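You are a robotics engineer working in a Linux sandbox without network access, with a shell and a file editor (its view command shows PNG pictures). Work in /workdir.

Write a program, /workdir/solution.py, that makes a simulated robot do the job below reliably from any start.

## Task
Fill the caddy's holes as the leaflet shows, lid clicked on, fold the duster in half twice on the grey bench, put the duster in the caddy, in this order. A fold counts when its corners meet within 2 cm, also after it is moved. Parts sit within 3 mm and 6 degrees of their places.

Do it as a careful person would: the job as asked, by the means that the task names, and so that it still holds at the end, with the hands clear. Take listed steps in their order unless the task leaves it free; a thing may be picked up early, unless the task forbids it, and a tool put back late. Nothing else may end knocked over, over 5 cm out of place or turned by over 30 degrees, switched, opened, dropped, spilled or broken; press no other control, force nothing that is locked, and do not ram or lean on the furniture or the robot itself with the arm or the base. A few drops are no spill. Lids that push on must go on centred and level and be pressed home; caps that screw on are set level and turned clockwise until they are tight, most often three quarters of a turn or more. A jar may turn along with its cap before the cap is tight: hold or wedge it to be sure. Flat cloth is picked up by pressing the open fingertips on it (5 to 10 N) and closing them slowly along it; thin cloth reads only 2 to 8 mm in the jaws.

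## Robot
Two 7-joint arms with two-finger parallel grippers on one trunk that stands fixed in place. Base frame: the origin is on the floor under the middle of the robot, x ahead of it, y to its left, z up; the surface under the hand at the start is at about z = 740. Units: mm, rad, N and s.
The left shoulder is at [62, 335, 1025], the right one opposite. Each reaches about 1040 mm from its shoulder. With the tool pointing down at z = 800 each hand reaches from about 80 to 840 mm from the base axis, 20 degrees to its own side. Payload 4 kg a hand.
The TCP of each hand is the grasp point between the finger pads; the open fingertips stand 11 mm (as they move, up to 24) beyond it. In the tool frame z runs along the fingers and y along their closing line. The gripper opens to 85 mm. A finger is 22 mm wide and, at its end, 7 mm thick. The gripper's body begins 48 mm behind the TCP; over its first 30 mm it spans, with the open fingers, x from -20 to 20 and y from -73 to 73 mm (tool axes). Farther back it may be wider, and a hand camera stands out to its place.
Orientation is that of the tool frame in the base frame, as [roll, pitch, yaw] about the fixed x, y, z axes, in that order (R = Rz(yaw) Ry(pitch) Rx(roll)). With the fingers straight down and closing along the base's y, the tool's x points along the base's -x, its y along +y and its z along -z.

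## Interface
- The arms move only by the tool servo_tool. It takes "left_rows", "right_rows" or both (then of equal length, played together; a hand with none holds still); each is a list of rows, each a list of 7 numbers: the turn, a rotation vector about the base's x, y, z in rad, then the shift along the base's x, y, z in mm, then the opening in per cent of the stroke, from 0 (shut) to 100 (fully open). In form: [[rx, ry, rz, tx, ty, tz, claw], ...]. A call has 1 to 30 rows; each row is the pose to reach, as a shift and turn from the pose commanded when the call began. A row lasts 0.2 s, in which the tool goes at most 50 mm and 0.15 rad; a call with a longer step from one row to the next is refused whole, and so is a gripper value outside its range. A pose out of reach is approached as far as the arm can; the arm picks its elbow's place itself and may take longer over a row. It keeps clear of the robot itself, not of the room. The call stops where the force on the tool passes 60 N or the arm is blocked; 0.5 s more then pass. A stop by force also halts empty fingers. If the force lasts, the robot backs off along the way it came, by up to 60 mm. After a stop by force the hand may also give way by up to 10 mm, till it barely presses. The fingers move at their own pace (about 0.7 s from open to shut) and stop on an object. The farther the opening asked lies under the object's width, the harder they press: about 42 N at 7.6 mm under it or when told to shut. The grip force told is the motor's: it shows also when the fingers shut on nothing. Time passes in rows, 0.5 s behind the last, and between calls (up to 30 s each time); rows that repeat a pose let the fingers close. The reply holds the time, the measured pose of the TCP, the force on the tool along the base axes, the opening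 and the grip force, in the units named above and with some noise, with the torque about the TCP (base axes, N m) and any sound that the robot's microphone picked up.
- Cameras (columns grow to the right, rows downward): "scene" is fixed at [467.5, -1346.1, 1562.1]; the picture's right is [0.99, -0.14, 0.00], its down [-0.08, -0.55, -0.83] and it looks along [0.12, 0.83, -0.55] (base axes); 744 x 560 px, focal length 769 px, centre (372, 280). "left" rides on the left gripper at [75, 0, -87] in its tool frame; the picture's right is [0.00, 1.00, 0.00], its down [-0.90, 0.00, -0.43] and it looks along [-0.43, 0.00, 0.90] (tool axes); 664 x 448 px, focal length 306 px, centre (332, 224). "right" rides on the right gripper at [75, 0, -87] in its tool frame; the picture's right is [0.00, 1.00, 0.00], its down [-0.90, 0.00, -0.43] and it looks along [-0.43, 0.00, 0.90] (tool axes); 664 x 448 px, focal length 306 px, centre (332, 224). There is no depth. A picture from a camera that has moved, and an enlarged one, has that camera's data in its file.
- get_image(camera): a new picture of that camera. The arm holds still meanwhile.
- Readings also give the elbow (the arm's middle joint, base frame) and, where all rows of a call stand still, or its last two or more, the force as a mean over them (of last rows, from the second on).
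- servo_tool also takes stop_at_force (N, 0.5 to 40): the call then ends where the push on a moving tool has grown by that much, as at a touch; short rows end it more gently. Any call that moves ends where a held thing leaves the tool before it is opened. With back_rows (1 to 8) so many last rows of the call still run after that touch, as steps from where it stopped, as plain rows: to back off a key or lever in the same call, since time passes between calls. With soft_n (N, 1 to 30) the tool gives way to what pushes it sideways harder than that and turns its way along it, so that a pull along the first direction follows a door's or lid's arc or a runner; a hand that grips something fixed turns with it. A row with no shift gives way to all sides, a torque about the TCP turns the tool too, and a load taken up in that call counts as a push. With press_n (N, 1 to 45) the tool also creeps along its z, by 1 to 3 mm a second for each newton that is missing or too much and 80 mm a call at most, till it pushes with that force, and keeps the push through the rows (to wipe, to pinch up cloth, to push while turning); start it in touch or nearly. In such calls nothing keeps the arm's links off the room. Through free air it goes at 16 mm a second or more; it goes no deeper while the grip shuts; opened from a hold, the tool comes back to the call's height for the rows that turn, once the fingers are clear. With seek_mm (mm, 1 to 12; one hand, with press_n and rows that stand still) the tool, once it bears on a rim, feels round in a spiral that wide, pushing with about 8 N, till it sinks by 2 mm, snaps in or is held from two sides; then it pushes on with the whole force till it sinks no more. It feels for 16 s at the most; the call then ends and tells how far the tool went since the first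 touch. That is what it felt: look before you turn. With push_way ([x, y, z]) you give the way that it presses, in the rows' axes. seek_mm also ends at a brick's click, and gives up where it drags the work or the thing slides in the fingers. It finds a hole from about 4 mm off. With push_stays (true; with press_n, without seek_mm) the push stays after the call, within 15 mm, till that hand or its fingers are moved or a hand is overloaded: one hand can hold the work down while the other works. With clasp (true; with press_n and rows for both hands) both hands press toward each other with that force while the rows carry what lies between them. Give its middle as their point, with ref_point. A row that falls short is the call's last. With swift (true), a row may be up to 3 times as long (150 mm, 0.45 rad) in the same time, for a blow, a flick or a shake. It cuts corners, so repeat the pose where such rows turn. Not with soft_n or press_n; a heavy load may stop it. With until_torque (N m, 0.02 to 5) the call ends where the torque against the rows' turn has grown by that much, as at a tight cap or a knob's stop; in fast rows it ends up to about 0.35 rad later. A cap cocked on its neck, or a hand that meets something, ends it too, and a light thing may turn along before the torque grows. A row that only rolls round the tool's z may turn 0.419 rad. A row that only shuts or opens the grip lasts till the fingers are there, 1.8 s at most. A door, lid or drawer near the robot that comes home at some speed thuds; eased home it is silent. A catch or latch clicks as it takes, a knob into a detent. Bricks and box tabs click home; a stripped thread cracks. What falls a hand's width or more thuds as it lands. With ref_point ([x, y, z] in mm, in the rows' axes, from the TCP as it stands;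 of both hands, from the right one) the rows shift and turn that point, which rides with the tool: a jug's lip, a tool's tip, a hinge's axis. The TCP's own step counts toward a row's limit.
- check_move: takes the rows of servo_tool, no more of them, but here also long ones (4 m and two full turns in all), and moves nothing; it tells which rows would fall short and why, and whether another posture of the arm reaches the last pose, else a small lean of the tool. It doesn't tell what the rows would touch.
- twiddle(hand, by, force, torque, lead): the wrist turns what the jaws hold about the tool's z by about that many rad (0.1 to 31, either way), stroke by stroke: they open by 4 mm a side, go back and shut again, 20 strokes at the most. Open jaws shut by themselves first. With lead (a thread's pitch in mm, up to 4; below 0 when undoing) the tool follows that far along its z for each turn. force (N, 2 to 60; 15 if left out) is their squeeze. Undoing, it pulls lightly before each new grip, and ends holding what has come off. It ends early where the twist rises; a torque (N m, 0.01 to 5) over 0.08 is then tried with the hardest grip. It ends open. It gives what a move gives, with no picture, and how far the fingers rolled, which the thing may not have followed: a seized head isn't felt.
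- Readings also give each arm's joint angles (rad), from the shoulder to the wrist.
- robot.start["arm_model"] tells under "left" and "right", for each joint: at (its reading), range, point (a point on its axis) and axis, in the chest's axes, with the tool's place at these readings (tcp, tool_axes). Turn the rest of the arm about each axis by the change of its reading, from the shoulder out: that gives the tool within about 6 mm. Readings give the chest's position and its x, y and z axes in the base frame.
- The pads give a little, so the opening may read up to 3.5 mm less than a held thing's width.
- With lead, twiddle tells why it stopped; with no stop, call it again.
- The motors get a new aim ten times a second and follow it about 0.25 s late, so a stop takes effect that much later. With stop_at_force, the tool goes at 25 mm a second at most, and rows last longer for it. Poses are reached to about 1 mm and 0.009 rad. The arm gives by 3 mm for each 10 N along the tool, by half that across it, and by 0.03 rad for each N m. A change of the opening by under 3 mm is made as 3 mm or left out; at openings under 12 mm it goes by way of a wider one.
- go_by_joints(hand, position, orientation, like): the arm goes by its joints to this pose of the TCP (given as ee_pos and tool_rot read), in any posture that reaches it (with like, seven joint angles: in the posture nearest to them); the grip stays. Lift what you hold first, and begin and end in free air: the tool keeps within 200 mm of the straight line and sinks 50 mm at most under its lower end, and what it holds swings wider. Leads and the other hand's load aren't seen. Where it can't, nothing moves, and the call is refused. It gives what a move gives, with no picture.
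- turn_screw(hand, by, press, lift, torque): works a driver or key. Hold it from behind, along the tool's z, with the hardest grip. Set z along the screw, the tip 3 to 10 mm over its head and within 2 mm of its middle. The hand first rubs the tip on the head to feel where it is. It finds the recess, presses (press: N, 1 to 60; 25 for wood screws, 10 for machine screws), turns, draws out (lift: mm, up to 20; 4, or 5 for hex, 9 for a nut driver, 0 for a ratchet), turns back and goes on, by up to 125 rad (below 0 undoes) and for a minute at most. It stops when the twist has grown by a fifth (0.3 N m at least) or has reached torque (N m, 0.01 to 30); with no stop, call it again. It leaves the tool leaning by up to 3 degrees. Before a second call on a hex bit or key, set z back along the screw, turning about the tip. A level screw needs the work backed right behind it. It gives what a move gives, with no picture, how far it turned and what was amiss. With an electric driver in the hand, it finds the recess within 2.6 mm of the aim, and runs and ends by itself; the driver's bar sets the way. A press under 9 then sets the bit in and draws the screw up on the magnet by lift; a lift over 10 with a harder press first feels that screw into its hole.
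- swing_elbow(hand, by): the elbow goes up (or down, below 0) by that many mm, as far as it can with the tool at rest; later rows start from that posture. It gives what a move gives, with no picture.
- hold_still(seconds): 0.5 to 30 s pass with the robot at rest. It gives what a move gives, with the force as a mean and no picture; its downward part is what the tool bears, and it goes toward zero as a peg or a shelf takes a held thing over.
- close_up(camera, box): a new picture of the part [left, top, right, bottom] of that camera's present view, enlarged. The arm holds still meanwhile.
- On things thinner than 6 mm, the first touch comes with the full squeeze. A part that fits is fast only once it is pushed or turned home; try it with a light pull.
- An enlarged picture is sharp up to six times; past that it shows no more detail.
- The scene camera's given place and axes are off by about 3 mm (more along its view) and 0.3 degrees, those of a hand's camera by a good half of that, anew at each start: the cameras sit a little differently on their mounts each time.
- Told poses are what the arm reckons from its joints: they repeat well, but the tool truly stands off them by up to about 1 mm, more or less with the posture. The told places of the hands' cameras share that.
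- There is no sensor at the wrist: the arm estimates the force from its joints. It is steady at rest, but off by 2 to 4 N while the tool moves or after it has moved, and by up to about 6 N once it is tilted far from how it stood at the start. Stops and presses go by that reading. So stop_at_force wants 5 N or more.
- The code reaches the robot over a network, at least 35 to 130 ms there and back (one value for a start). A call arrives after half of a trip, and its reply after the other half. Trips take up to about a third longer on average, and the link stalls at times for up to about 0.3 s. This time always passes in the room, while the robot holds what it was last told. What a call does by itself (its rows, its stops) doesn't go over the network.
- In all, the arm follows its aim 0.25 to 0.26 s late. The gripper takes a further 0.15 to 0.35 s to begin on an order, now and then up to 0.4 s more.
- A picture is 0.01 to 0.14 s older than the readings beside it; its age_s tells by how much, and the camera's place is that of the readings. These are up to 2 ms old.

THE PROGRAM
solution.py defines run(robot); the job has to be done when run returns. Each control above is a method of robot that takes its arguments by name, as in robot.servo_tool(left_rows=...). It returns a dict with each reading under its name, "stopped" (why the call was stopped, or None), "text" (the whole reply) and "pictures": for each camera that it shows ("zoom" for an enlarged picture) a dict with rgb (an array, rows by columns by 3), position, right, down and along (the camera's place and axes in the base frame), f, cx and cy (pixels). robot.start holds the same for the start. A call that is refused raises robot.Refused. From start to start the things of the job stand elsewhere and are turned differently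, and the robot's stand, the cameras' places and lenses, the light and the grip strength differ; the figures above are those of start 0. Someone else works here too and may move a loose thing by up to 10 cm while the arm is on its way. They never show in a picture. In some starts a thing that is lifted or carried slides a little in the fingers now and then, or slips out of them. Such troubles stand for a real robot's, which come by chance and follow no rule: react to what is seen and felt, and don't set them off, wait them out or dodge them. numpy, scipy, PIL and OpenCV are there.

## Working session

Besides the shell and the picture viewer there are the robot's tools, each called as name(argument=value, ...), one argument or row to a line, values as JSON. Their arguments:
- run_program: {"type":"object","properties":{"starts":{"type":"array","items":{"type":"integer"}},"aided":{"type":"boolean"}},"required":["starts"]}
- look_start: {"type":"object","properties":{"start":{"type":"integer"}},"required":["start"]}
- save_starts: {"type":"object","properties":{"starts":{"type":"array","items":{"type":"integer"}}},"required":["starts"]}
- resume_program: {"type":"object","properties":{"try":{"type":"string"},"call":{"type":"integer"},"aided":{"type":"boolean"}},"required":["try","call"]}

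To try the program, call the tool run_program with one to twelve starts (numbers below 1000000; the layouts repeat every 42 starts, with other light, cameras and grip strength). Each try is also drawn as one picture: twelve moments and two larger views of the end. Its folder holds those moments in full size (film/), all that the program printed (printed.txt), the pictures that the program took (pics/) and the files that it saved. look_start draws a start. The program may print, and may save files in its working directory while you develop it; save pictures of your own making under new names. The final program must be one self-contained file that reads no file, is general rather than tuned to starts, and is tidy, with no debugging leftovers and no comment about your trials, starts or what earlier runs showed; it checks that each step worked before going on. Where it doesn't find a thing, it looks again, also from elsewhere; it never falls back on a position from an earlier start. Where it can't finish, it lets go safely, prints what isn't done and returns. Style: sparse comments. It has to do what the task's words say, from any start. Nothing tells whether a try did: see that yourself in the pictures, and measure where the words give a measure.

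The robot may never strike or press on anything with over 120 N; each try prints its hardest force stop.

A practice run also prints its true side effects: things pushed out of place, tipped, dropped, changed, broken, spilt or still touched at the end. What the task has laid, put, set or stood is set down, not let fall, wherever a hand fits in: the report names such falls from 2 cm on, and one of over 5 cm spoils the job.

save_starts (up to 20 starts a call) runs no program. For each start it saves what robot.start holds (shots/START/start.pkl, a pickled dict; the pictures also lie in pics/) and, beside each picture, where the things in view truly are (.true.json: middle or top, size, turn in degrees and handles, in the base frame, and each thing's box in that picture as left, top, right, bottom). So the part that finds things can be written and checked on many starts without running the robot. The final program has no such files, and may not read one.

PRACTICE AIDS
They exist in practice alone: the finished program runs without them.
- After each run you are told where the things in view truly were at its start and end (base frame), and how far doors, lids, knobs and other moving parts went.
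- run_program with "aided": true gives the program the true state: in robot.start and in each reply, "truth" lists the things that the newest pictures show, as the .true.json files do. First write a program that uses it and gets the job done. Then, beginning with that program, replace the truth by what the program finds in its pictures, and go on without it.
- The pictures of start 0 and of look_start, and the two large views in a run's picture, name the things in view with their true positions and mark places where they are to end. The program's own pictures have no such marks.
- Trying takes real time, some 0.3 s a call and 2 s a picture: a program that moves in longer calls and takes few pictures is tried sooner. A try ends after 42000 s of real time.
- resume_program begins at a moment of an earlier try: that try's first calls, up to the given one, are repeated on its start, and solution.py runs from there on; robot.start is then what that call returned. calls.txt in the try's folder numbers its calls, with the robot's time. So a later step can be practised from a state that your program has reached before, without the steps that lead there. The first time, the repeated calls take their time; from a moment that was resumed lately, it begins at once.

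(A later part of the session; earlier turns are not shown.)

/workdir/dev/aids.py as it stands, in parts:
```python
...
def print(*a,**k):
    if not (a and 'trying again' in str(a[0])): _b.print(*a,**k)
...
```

run_program(
  starts=[464,477,486,495,462,465,466,469,470,480,488,493],
  aided=true,
)

```text
start 464: the program ran to its end; ended at 2248 s after 1007 calls; force stops 0; side effects: none; picture: runs/105_start464/film.png
truly, at the start (base frame, mm): wooden caddy middle [628.0, -341.0, 757.0], turned -178.0 degrees; blue polish can middle [525.0, -48.0, 761.0], turned 97.0 degrees; white lime stick middle [683.0, 277.0, 768.0], turned -94.0 degrees; red rouge bar middle [574.0, 357.0, 771.0], turned -164.0 degrees; dabbing brush middle [646.0, -140.0, 781.0], turned -38.0 degrees; can lid middle [688.0, 94.0, 745.0], turned -174.0 degrees; duster middle [768.0, 285.0, 762.0], its own corners [[802.0, 367.0, 741.0], [785.0, 285.0, 741.0], [783.0, 144.0, 741.0], [695.0, 224.0, 777.0]], 23% lying open; grey bench top [825.0, -30.0, 740.0], turned -90.0 degrees; caddy top [629.0, -383.0, 746.0], turned -178.0 degrees
truly, at the end (base frame, mm): wooden caddy middle [628.0, -341.0, 757.0], turned -178.0 degrees; blue polish can middle [698.0, -226.0, 767.0], turned 114.0 degrees; white lime stick middle [632.0, -228.0, 774.0], turned -78.0 degrees; red rouge bar middle [581.0, -229.0, 777.0], turned -89.0 degrees; dabbing brush middle [534.0, -231.0, 787.0], turned -51.0 degrees; can lid middle [698.0, -226.0, 786.0], turned 143.0 degrees; duster middle [774.0, 11.0, 755.0], its own corners [[765.0, 178.0, 768.0], [755.0, -117.0, 741.0], [728.0, -142.0, 741.0], [785.0, 135.0, 774.0]], 24% lying open; grey bench top [825.0, -30.0, 740.0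], turned -90.0 degrees; caddy top [629.0, -383.0, 746.0], turned -178.0 degrees
filled | 0:0.21 C 0.31 k2 0.30 L 0.41 k1 0.82 0:0.84 EAR 0:1.01 EAR 0:1.02 1:39 (3) (4) 2:43 (8) 3:191 L 0.33 k2 0.28 L 0.28 k2 0.26 k2 0.37 k1 0.31 k2 0.26 0:0.26 L 0.30 k2 0.70 0:0.71 C 0.86 0:0.87 EAR 0:1.02 1:20 C 0.50 k2 0.70 0:0.72 NARROW 0:0.89 TURN C 0.80 0:0.82 EAR 0:1.02 EAR 0:1.03 EAR 0:1.02 C 0.77 0:0.83 EAR 0:1.02 1:28 C 0.21 L 0.17 k2 0.18 L 0.20 k2 0.22 0:0.22

start 477: the program ran to its end; ended at 657 s after 317 calls; force stops 0; side effects: none; picture: runs/105_start477/film.png
truly, at the start (base frame, mm): wooden caddy middle [711.0, -285.0, 757.0], turned 107.0 degrees; blue polish can middle [606.0, 177.0, 761.0], turned -13.0 degrees; white lime stick middle [623.0, 297.0, 768.0], turned 151.0 degrees; red rouge bar middle [525.0, 38.0, 771.0], turned 115.0 degrees; dabbing brush middle [618.0, 101.0, 781.0], turned -45.0 degrees; can lid middle [792.0, -13.0, 745.0], turned 76.0 degrees; duster middle [773.0, 145.0, 757.0], its own corners [[785.0, 247.0, 741.0], [784.0, 153.0, 741.0], [763.0, 9.0, 741.0], [742.0, 53.0, 749.0]], 20% lying open; grey bench top [825.0, -130.0, 740.0], turned -90.0 degrees; caddy top [671.0, -297.0, 746.0], turned 107.0 degrees
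truly, at the end (base frame, mm): wooden caddy middle [711.0, -285.0, 757.0], turned 107.0 degrees; blue polish can middle [840.0, -322.0, 767.0], turned -86.0 degrees; white lime stick middle [821.0, -259.0, 774.0], turned 77.0 degrees; red rouge bar middle [806.0, -209.0, 777.0], turned 17.0 degrees; dabbing brush middle [792.0, -164.0, 787.0], turned -119.0 degrees; can lid middle [840.0, -322.0, 786.0], turned -27.0 degrees; duster middle [678.0, -284.0, 748.0], its own corners [[728.0, -197.0, 749.0], [717.0, -201.0, 751.0], [721.0, -201.0, 747.0], [723.0, -196.0, 748.0]], 27% lying open; grey bench top [825.0, -130.0, 740.0], turned -90.0 degrees; caddy top [671.0, -297.0, 746.0], turned 107.0 degrees
filled | 0:0.17 C 0.25 k2 0.25 L 0.39 k1 0.73 0:0.74 1:11 (9) (3) 2:10 (10) 3:11 (13)

start 486: the program ran to its end; ended at 1234 s after 612 calls; force stops 0; side effects: none; picture: runs/105_start486/film.png
truly, at the start (base frame, mm): wooden caddy middle [606.0, -165.0, 757.0], turned 7.0 degrees; blue polish can middle [503.0, 173.0, 761.0], turned -154.0 degrees; white lime stick middle [637.0, 44.0, 768.0], turned -60.0 degrees; red rouge bar middle [403.0, 431.0, 771.0], turned 58.0 degrees; dabbing brush middle [473.0, 107.0, 781.0], turned -86.0 degrees; can lid middle [541.0, 413.0, 745.0], turned 152.0 degrees; duster middle [673.0, 290.0, 757.0], its own corners [[674.0, 405.0, 741.0], [678.0, 315.0, 741.0], [660.0, 153.0, 741.0], [730.0, 259.0, 768.0]], 23% lying open; grey bench top [725.0, 20.0, 740.0], turned -90.0 degrees; caddy top [601.0, -123.0, 746.0], turned 7.0 degrees
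truly, at the end (base frame, mm): wooden caddy middle [606.0, -165.0, 757.0], turned 7.0 degrees; blue polish can middle [545.0, -285.0, 767.0], turned 119.0 degrees; white lime stick middle [612.0, -278.0, 774.0], turned -84.0 degrees; red rouge bar middle [662.0, -271.0, 777.0], turned -83.0 degrees; dabbing brush middle [708.0, -267.0, 787.0], turned -128.0 degrees; can lid middle [545.0, -285.0, 786.0], turned 135.0 degrees; duster middle [590.0, -137.0, 748.0], its own corners [[531.0, -213.0, 751.0], [529.0, -214.0, 747.0], [528.0, -214.0, 747.0], [525.0, -211.0, 748.0]], 26% lying open; grey bench top [725.0, 20.0, 740.0], turned -90.0 degrees; caddy top [601.0, -123.0, 746.0], turned 7.0 degrees
filled | 0:0.20 C 0.51 k2 0.51 k1 0.53 0:0.51 C 0.81 0:0.85 1:49 C 0.41 0:0.39 C 0.56 0:0.54 C 0.65 0:0.67 TURN C 0:0.66 TURN C 0.56 0:0.59 NARROW 0:0.88 TURN C 0.83 0:0.81 1:8 (3) (12) 2:7 (7) 3:7 (8)

start 495: the program ran to its end; ended at 2484 s after 1179 calls; force stops 0; side effects: none; picture: runs/105_start495/film.png
truly, at the start (base frame, mm): wooden caddy middle [681.0, -348.0, 757.0], turned 53.0 degrees; blue polish can middle [727.0, 16.0, 761.0], turned -17.0 degrees; white lime stick middle [579.0, 333.0, 768.0], turned 76.0 degrees; red rouge bar middle [582.0, 438.0, 771.0], turned -30.0 degrees; dabbing brush middle [749.0, -135.0, 781.0], turned -166.0 degrees; can lid middle [528.0, 145.0, 745.0], turned -60.0 degrees; duster middle [735.0, 197.0, 760.0], its own corners [[776.0, 290.0, 741.0], [751.0, 196.0, 741.0], [661.0, 64.0, 741.0], [723.0, 159.0, 767.0]], 23% lying open; grey bench top [825.0, -30.0, 740.0], turned -90.0 degrees; caddy top [647.0, -322.0, 746.0], turned 53.0 degrees
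truly, at the end (base frame, mm): wooden caddy middle [681.0, -347.0, 757.0], turned 52.0 degrees; blue polish can middle [726.0, -475.0, 767.0], turned -69.0 degrees; white lime stick middle [765.0, -423.0, 774.0], turned 69.0 degrees; red rouge bar middle [797.0, -383.0, 777.0], turned 52.0 degrees; dabbing brush middle [826.0, -345.0, 787.0], turned -159.0 degrees; can lid middle [726.0, -475.0, 786.0], turned -98.0 degrees; duster middle [659.0, -316.0, 748.0], its own corners [[754.0, -303.0, 750.0], [761.0, -308.0, 748.0], [758.0, -302.0, 747.0], [758.0, -303.0, 747.0]], 27% lying open; grey bench top [825.0, -30.0, 740.0], turned -90.0 degrees; caddy top [648.0, -322.0, 746.0], turned 52.0 degrees
filled | 0:0.19 C 0.39 k2 0.47 k1 0.59 0:0.58 C 0.69 0:0.72 NARROW 0:0.87 TURN C 0.80 0:0.81 EAR 0:1.00 0:0.98 1:22 (29) (27) C 0.51 k2 0.35 k1 0.80 0:0.81 C 0.84 0:0.88 EAR 0:1.01 EAR 0:1.00 C 0.77 0:0.83 EAR 0:1.00 EAR 0:1.01 0:0.99 C 0.84 0:0.88 NARROW 0:1.01 0:0.99 0:0.98 C 0.80 0:0.82 1:7 (15) (21) (21) C 0.26 L 0.25 k2 0.28 L 0.25 k2 0.23 0:0.27 L 0.42 k2 0.83 0:0.85 EAR 0:1.01 1:13 (5) (6) 2:13 (13) 3:8 (10)

start 462: the program ran to its end; ended at 1157 s after 551 calls; force stops 0; side effects: none; picture: runs/105_start462/film.png
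truly, at the start (base frame, mm): wooden caddy middle [636.0, -507.0, 757.0], turned 107.0 degrees; blue polish can middle [537.0, 140.0, 761.0], turned -89.0 degrees; white lime stick middle [609.0, 179.0, 768.0], turned -94.0 degrees; red rouge bar middle [495.0, 212.0, 771.0], turned 20.0 degrees; dabbing brush middle [505.0, -45.0, 781.0], turned -101.0 degrees; can lid middle [566.0, -152.0, 745.0], turned 11.0 degrees; duster middle [702.0, 187.0, 761.0], its own corners [[737.0, 286.0, 741.0], [698.0, 215.0, 740.0], [616.0, 69.0, 741.0], [686.0, 90.0, 760.0]], 21% lying open; grey bench top [775.0, -130.0, 740.0], turned -90.0 degrees; caddy top [596.0, -520.0, 746.0], turned 107.0 degrees
truly, at the end (base frame, mm): wooden caddy middle [637.0, -507.0, 757.0], turned 107.0 degrees; blue polish can middle [766.0, -544.0, 767.0], turned -176.0 degrees; white lime stick middle [747.0, -481.0, 774.0], turned 178.0 degrees; red rouge bar middle [732.0, -433.0, 777.0], turned 17.0 degrees; dabbing brush middle [719.0, -388.0, 788.0], turned 154.0 degrees; can lid middle [766.0, -544.0, 786.0], turned -2.0 degrees; duster middle [605.0, -513.0, 748.0], its own corners [[653.0, -426.0, 748.0], [654.0, -425.0, 747.0], [653.0, -430.0, 750.0], [647.0, -421.0, 748.0]], 27% lying open; grey bench top [775.0, -130.0, 740.0], turned -90.0 degrees; caddy top [596.0, -520.0, 746.0], turned 107.0 degrees
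filled | 0:0.18 C 0.47 k2 0.63 0:0.63 C 0.83 0:0.87 0:0.86 1:33 (20) (19) C 0.29 L 0.25 k2 0.23 L 0.24 k2 0.41 0:0.37 C 0.52 0:0.53 C 0.69 0:0.71 1:7 (2) (2) 2:10 (13) 3:11 (12)

start 465: the program ran to its end; ended at 2230 s after 1102 calls; force stops 0; side effects: none; picture: runs/105_start465/film.png
truly, at the start (base frame, mm): wooden caddy middle [450.0, -322.0, 757.0], turned -63.0 degrees; blue polish can middle [492.0, 36.0, 761.0], turned -165.0 degrees; white lime stick middle [416.0, 9.0, 768.0], turned -13.0 degrees; red rouge bar middle [379.0, 295.0, 771.0], turned -24.0 degrees; dabbing brush middle [316.0, 66.0, 781.0], turned -57.0 degrees; can lid middle [271.0, 341.0, 745.0], turned -16.0 degrees; duster middle [559.0, 255.0, 759.0], its own corners [[562.0, 352.0, 741.0], [559.0, 275.0, 740.0], [546.0, 114.0, 741.0], [571.0, 152.0, 770.0]], 18% lying open; grey bench top [575.0, -80.0, 740.0], turned -90.0 degrees; caddy top [488.0, -303.0, 746.0], turned -63.0 degrees; leaflet middle [801.0, 1.0, 873.0], turned -90.0 degrees
truly, at the end (base frame, mm): wooden caddy middle [450.0, -322.0, 757.0], turned -63.0 degrees; blue polish can middle [317.0, -308.0, 767.0], turned 132.0 degrees; white lime stick middle [346.0, -366.0, 774.0], turned -121.0 degrees; red rouge bar middle [369.0, -411.0, 777.0], turned -153.0 degrees; dabbing brush middle [390.0, -453.0, 788.0], turned -179.0 degrees; can lid middle [317.0, -308.0, 786.0], turned 85.0 degrees; duster middle [469.0, 43.0, 743.0], its own corners [[546.0, -130.0, 772.0], [298.0, -85.0, 741.0], [347.0, 227.0, 741.0], [579.0, 177.0, 742.0]], 87% lying open; grey bench top [575.0, -80.0, 740.0], turned -90.0 degrees; caddy top [488.0, -303.0, 746.0], turned -63.0 degrees
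filled | 0:0.17 C 0.19 L 0.25 k2 0.39 0:0.43 C 0.39 0:0.40 C 0.38 0:0.37 L 0.30 k2 0.39 k1 0.45 k2 0.41 k1 0.53 0:0.54 TURN C 0.56 0:0.57 C 0.63 0:0.63 C 0.57 0:0.60 C 0.47 k2 0.40 k1 0.46 k2 0.29 L 0.29 k2 0.47 k1 0.66 0:0.66 EAR 0:0.97 N 0:0.99 EAR 0:0.95 N 0:1.00 N 0:0.99 C 0.68 0:0.70 NARROW 0:0.95 TURN C 0.78 0:0.80 N 0:0.81 C 0.71 0:0.73 N 0:0.75 C 0.66 0:0.66 0:0.67 NARROW 0:1.00 0:0.98 C 0.74 0:0.77 0:0.80 0:0.84 0:0.85 C 0.87 0:0.87

start 466: the program ran to its end; ended at 672 s after 340 calls; force stops 0; side effects: none; picture: runs/105_start466/film.png
truly, at the start (base frame, mm): wooden caddy middle [634.0, -503.0, 757.0], turned -108.0 degrees; blue polish can middle [481.0, -99.0, 761.0], turned 99.0 degrees; white lime stick middle [486.0, 37.0, 768.0], turned 179.0 degrees; red rouge bar middle [405.0, -40.0, 771.0], turned 70.0 degrees; dabbing brush middle [422.0, -107.0, 781.0], turned 86.0 degrees; can lid middle [472.0, 186.0, 745.0], turned -57.0 degrees; duster middle [658.0, 51.0, 763.0], its own corners [[698.0, 135.0, 741.0], [663.0, 59.0, 741.0], [596.0, -84.0, 741.0], [603.0, 71.0, 749.0]], 19% lying open; grey bench top [725.0, -180.0, 740.0], turned -90.0 degrees; caddy top [674.0, -516.0, 746.0], turned -108.0 degrees; leaflet middle [853.0, -110.0, 873.0], turned -94.0 degrees
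truly, at the end (base frame, mm): wooden caddy middle [634.0, -503.0, 757.0], turned -108.0 degrees; blue polish can middle [550.0, -398.0, 767.0], turned 66.0 degrees; white lime stick middle [529.0, -461.0, 774.0], turned -154.0 degrees; red rouge bar middle [513.0, -508.0, 777.0], turned -108.0 degrees; dabbing brush middle [498.0, -553.0, 787.0], turned -52.0 degrees; can lid middle [550.0, -398.0, 786.0], turned -31.0 degrees; duster middle [691.0, -512.0, 748.0], its own corners [[779.0, -464.0, 748.0], [777.0, -467.0, 749.0], [768.0, -461.0, 750.0], [781.0, -464.0, 747.0]], 26% lying open; grey bench top [725.0, -180.0, 740.0], turned -90.0 degrees; caddy top [674.0, -517.0, 746.0], turned -108.0 degrees
filled | 0:0.17 C 0.35 k2 0.45 k1 0.67 0:0.66 C 0.78 0:0.80 1:3 (4) (2) 2:8 (10) 3:13 (7)

start 469: the program ran to its end; ended at 806 s after 384 calls; force stops 0; side effects: none; picture: runs/105_start469/film.png
truly, at the start (base frame, mm): wooden caddy middle [493.0, -414.0, 757.0], turned -164.0 degrees; blue polish can middle [334.0, 116.0, 761.0], turned 107.0 degrees; white lime stick middle [461.0, -137.0, 768.0], turned -14.0 degrees; red rouge bar middle [380.0, 276.0, 771.0], turned -34.0 degrees; dabbing brush middle [376.0, -99.0, 781.0], turned -1.0 degrees; can lid middle [369.0, 415.0, 745.0], turned 121.0 degrees; duster middle [570.0, 265.0, 757.0], its own corners [[623.0, 346.0, 741.0], [584.0, 273.0, 741.0], [461.0, 146.0, 741.0], [591.0, 267.0, 779.0]], 21% lying open; grey bench top [625.0, -30.0, 740.0], turned -90.0 degrees; caddy top [505.0, -454.0, 746.0], turned -164.0 degrees; leaflet middle [838.0, -156.0, 873.0], turned -81.0 degrees
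truly, at the end (base frame, mm): wooden caddy middle [494.0, -414.0, 757.0], turned -164.0 degrees; blue polish can middle [533.0, -285.0, 767.0], turned 36.0 degrees; white lime stick middle [471.0, -304.0, 774.0], turned -29.0 degrees; red rouge bar middle [422.0, -318.0, 777.0], turned -74.0 degrees; dabbing brush middle [376.0, -330.0, 787.0], turned -14.0 degrees; can lid middle [533.0, -285.0, 786.0], turned -166.0 degrees; duster middle [512.0, -466.0, 748.0], its own corners [[604.0, -508.0, 748.0], [599.0, -508.0, 749.0], [602.0, -509.0, 747.0], [605.0, -507.0, 747.0]], 27% lying open; grey bench top [625.0, -30.0, 740.0], turned -90.0 degrees; caddy top [505.0, -455.0, 746.0], turned -164.0 degrees
filled | 0:0.18 C 0.37 k2 0.50 k1 0.63 0:0.67 C 0.81 0:0.83 EAR 0:1.01 1:3 (2) (3) 2:7 (6) 3:6 (9)

start 470: the program ran to its end; ended at 662 s after 316 calls; force stops 0; side effects: none; picture: runs/105_start470/film.png
truly, at the start (base frame, mm): wooden caddy middle [673.0, -374.0, 757.0], turned -180.0 degrees; blue polish can middle [559.0, 162.0, 761.0], turned -110.0 degrees; white lime stick middle [607.0, -133.0, 768.0], turned -119.0 degrees; red rouge bar middle [453.0, 275.0, 771.0], turned -61.0 degrees; dabbing brush middle [571.0, 250.0, 781.0], turned -39.0 degrees; can lid middle [460.0, 192.0, 745.0], turned 54.0 degrees; duster middle [729.0, 212.0, 756.0], its own corners [[771.0, 301.0, 741.0], [754.0, 225.0, 741.0], [745.0, 74.0, 741.0], [690.0, 184.0, 768.0]], 27% lying open; grey bench top [775.0, -80.0, 740.0], turned -90.0 degrees; caddy top [673.0, -416.0, 746.0], turned -180.0 degrees
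truly, at the end (base frame, mm): wooden caddy middle [673.0, -374.0, 757.0], turned -180.0 degrees; blue polish can middle [746.0, -260.0, 767.0], turned -109.0 degrees; white lime stick middle [680.0, -261.0, 774.0], turned -135.0 degrees; red rouge bar middle [630.0, -261.0, 777.0], turned -90.0 degrees; dabbing brush middle [583.0, -262.0, 787.0], turned -113.0 degrees; can lid middle [746.0, -260.0, 786.0], turned -7.0 degrees; duster middle [690.0, -405.0, 748.0], its own corners [[757.0, -332.0, 748.0], [759.0, -332.0, 747.0], [752.0, -336.0, 749.0], [746.0, -331.0, 748.0]], 26% lying open; grey bench top [775.0, -80.0, 740.0], turned -90.0 degrees; caddy top [673.0, -416.0, 746.0], turned -180.0 degrees
filled | 0:0.24 C 0.20 L 0.33 k2 0.51 0:0.54 C 0.86 0:0.87 1:7 (2) (2) 2:9 (10) 3:13 (9)

start 480: the program ran to its end; ended at 941 s after 451 calls; force stops 0; side effects: none; picture: runs/105_start480/film.png
truly, at the start (base frame, mm): wooden caddy middle [540.0, -494.0, 757.0], turned 109.0 degrees; blue polish can middle [394.0, -135.0, 761.0], turned -161.0 degrees; white lime stick middle [549.0, -147.0, 768.0], turned -119.0 degrees; red rouge bar middle [270.0, 267.0, 771.0], turned -6.0 degrees; dabbing brush middle [490.0, -75.0, 781.0], turned -70.0 degrees; can lid middle [410.0, 236.0, 745.0], turned 80.0 degrees; duster middle [508.0, 274.0, 761.0], its own corners [[519.0, 379.0, 741.0], [500.0, 291.0, 741.0], [454.0, 133.0, 741.0], [568.0, 261.0, 741.0]], 21% lying open; grey bench top [575.0, -80.0, 740.0], turned -90.0 degrees; caddy top [500.0, -508.0, 746.0], turned 109.0 degrees; leaflet middle [786.0, -67.0, 873.0], turned -84.0 degrees
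truly, at the end (base frame, mm): wooden caddy middle [538.0, -493.0, 757.0], turned 109.0 degrees; blue polish can middle [670.0, -525.0, 767.0], turned 153.0 degrees; white lime stick middle [647.0, -464.0, 774.0], turned 155.0 degrees; red rouge bar middle [630.0, -415.0, 777.0], turned -160.0 degrees; dabbing brush middle [614.0, -370.0, 788.0], turned -172.0 degrees; can lid middle [670.0, -525.0, 786.0], turned 143.0 degrees; duster middle [499.0, -497.0, 748.0], its own corners [[544.0, -409.0, 748.0], [545.0, -409.0, 747.0], [546.0, -415.0, 750.0], [542.0, -409.0, 750.0]], 27% lying open; grey bench top [575.0, -80.0, 740.0], turned -90.0 degrees; caddy top [498.0, -507.0, 746.0], turned 109.0 degrees
filled | 0:0.18 C 0.54 0:0.56 C 0.60 0:0.62 C 0.72 0:0.77 EAR 0:0.75 1:3 (4) (2) 2:7 (9) 3:7 (9)

start 488: the program ran to its end; ended at 1773 s after 810 calls; force stops 0; side effects: none; picture: runs/105_start488/film.png
truly, at the start (base frame, mm): wooden caddy middle [656.0, -497.0, 757.0], turned -2.0 degrees; blue polish can middle [482.0, 422.0, 761.0], turned -179.0 degrees; white lime stick middle [414.0, 66.0, 768.0], turned 133.0 degrees; red rouge bar middle [525.0, 193.0, 771.0], turned -103.0 degrees; dabbing brush middle [629.0, -212.0, 781.0], turned -138.0 degrees; can lid middle [573.0, -86.0, 745.0], turned 132.0 degrees; duster middle [642.0, 245.0, 762.0], its own corners [[668.0, 331.0, 741.0], [650.0, 245.0, 741.0], [655.0, 102.0, 741.0], [587.0, 260.0, 768.0]], 24% lying open; grey bench top [725.0, -130.0, 740.0], turned -90.0 degrees; caddy top [658.0, -455.0, 746.0], turned -2.0 degrees
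truly, at the end (base frame, mm): wooden caddy middle [655.0, -491.0, 757.0], turned -4.0 degrees; blue polish can middle [575.0, -599.0, 767.0], turned 61.0 degrees; white lime stick middle [641.0, -603.0, 774.0], turned 85.0 degrees; red rouge bar middle [690.0, -607.0, 777.0], turned -94.0 degrees; dabbing brush middle [738.0, -610.0, 787.0], turned -173.0 degrees; can lid middle [575.0, -599.0, 786.0], turned 98.0 degrees; duster middle [670.0, -469.0, 749.0], its own corners [[735.0, -547.0, 747.0], [743.0, -527.0, 751.0], [730.0, -533.0, 757.0], [740.0, -543.0, 747.0]], 27% lying open; grey bench top [725.0, -130.0, 740.0], turned -90.0 degrees; caddy top [658.0, -450.0, 746.0], turned -4.0 degrees
filled | 0:0.21 C 0.26 k2 0.26 L 0.23 k2 0.24 k2 0.22 0:0.25 L 0.29 k2 0.23 L 0.24 k2 0.32 k2 0.47 k1 0.63 0:0.61 C 0.25 k2 0.48 k1 0.34 0:0.33 C 0.28 L 0.27 k2 0.34 k2 0.21 L 0.44 k1 0.58 0:0.56 C 0.84 0:0.87 N 0:0.86 N 0:0.86 C 0.70 0:0.71 NARROW 0:0.87 TURN C 0.79 0:0.80 1:13 (16) (2) 2:16 (18) 3:21 (18)

start 493: the program ran to its end; ended at 1013 s after 491 calls; force stops 0; side effects: none; picture: runs/105_start493/film.png
truly, at the start (base frame, mm): wooden caddy middle [543.0, -253.0, 757.0], turned 149.0 degrees; blue polish can middle [403.0, 465.0, 761.0], turned 119.0 degrees; white lime stick middle [424.0, -7.0, 768.0], turned -137.0 degrees; red rouge bar middle [343.0, 193.0, 771.0], turned 42.0 degrees; dabbing brush middle [384.0, 259.0, 781.0], turned 177.0 degrees; can lid middle [344.0, 324.0, 745.0], turned -123.0 degrees; duster middle [596.0, 313.0, 756.0], its own corners [[651.0, 397.0, 741.0], [606.0, 327.0, 741.0], [526.0, 171.0, 741.0], [570.0, 310.0, 788.0]], 26% lying open; grey bench top [625.0, -30.0, 740.0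], turned -90.0 degrees; caddy top [522.0, -289.0, 746.0], turned 149.0 degrees
truly, at the end (base frame, mm): wooden caddy middle [543.0, -253.0, 757.0], turned 149.0 degrees; blue polish can middle [666.0, -195.0, 767.0], turned 57.0 degrees; white lime stick middle [609.0, -160.0, 774.0], turned 147.0 degrees; red rouge bar middle [566.0, -134.0, 777.0], turned -31.0 degrees; dabbing brush middle [525.0, -109.0, 787.0], turned 163.0 degrees; can lid middle [666.0, -195.0, 786.0], turned 116.0 degrees; duster middle [522.0, -284.0, 749.0], its own corners [[489.0, -192.0, 749.0], [497.0, -184.0, 749.0], [497.0, -188.0, 748.0], [495.0, -185.0, 747.0]], 27% lying open; grey bench top [625.0, -30.0, 740.0], turned -90.0 degrees; caddy top [522.0, -289.0, 746.0], turned 149.0 degrees
filled | 0:0.23 C 0.34 k2 0.35 k2 0.46 k1 0.63 0:0.62 0:0.28 C 0.29 k2 0.39 k1 0.43 k2 0.49 k1 0.78 0:0.80 1:8 (10) (8) 2:9 (10) 3:11 (11)
```

```bash
cd /workdir; tar cf keep/105.tar runs/105_*/pics; for s in 464 495 465 486 462 493 480 469; do echo "== $s"; grep -h "TROUBLE\|CADDY\|X fold\| far .*\] \[.*\] \[\|breadth\|SAY EAR\|NEAT [123]" runs/105_start$s/notes.txt | python3 -c "
import sys,re
o='';f=0
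for l in sys.stdin:
    n=l[1:].split()[0]; t=l.split('] ',1)[1].strip()
    if t.startswith('X fold'): o+='\n%s F'%n+t[-2:]; f=1
    elif t.startswith('breadth'): o+=' b'+t.split()[1][:2] if f else ''
    elif t.startswith('far'): o+=' '+' '.join('(%d,%d)'%tuple(map(float,x.split())) for x in re.findall(r'\[(.*?)\]',t)[2:]); f=0
    elif t.startswith('NEAT'): o+=' N'+t[5]+':'+t.split()[-1][:-3]
    elif t.startswith('SAY'): o+=' EAR'; f=0
    else: o+='\n%s %s'%(n,t[8:60])
print(o[1:])"; done
```

```text
== 464
212 F-1 b43 b28 (-39,-152) (-3,140) EAR
242 F-1 b13 b62 (-14,-161) (-27,143) EAR
272 F-1 b23 b27 (-22,-154) (2,145) N1:39 N2:43 N3:191
587 F-1 b23 b19 (-28,-172) (-24,141) EAR
617 F-1 b17 b17 (-16,-158) (-13,152) N1:20
753 F-1 b21 b23 (-33,-160) (-5,141) EAR
783 F-1 b19 b21 (-29,-170) (-6,133) EAR
813 F-1 b21 b18 (-33,-162) (-20,150) EAR
870 F-1 b21 b18 (-32,-165) (-21,148) EAR
900 F-1 b20 b21 (-25,-167) (-4,138) N1:28
== 495
62 the load left the fingers
326 F-1 b26 b16 (-40,-165) (-31,143) EAR
364 the duster's edge did not come into the jaws
392 F-1 b14 b23 (-16,-149) (-19,162) N1:22
536 F-1 b37 b22 (-51,-156) (-26,148) EAR
566 F-1 b21 b23 (-37,-159) (-44,159) EAR
626 F-1 b23 b47 (-27,-176) (-39,122) EAR
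656 F-1 b22 b19 (-37,-169) (-24,146) EAR
695 the duster's edge did not come into the jaws
794 the duster's edge did not come into the jaws
829 the duster's edge did not come into the jaws
883 F-1 b21 b15 (-26,-169) (-15,145) N1:7
1050 F-1 b44 b14 (-49,-151) (-1,145) EAR
1081 F 1 b21 b21 (2,-162) (11,150) N1:13 N2:13 N3:8
== 465
588 F 1 b49 b19 (-32,-152) (3,155) EAR
636 F 1 b17 b54 (9,-148) (-5,126) EAR
877 the duster does not stand out flat over the edge
949 the duster's edge did not come into the jaws
1007 the duster's edge did not come into the jaws
1035 the hands did not reach their places
1066 the hands did not reach their places
== 486
38 the load left the fingers
298 F 1 b23 b24 (0,-140) (-5,161) N1:49
338 the duster is not in the jaws
406 the duster is not in the jaws
514 F 1 b21 b20 (0,-137) (-8,172) N1:8 N2:7 N3:7
== 462
80 the load left the fingers
252 the duster's edge did not come into the jaws
277 F 1 b19 b19 (-9,-174) (7,133) N1:33
452 F 1 b24 b21 (7,-149) (3,158) N1:7 N2:10 N3:11
== 493
244 the duster is not in the jaws
393 F 1 b23 b24 (1,-148) (-2,154) N1:8 N2:9 N3:11
== 480
38 the load left the fingers
61 the lid did not go into its hole
100 the load left the fingers
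312 F 1 b19 EAR
351 F 1 b19 b26 (7,-158) (1,150) N1:3
403 VED? [ 537.3 -494.8    1.9] [ 537.3 -492.7    1.9] 0 N2:7 N3:7
== 469
247 F 1 b37 b16 (-5,-139) (0,146) EAR
282 F 1 b18 b22 (4,-156) (5,155) N1:3 N2:7
371 VED? [ 515.4 -496.1    0.3] [ 516.2 -495.7    0.3] 0 N3:6
```

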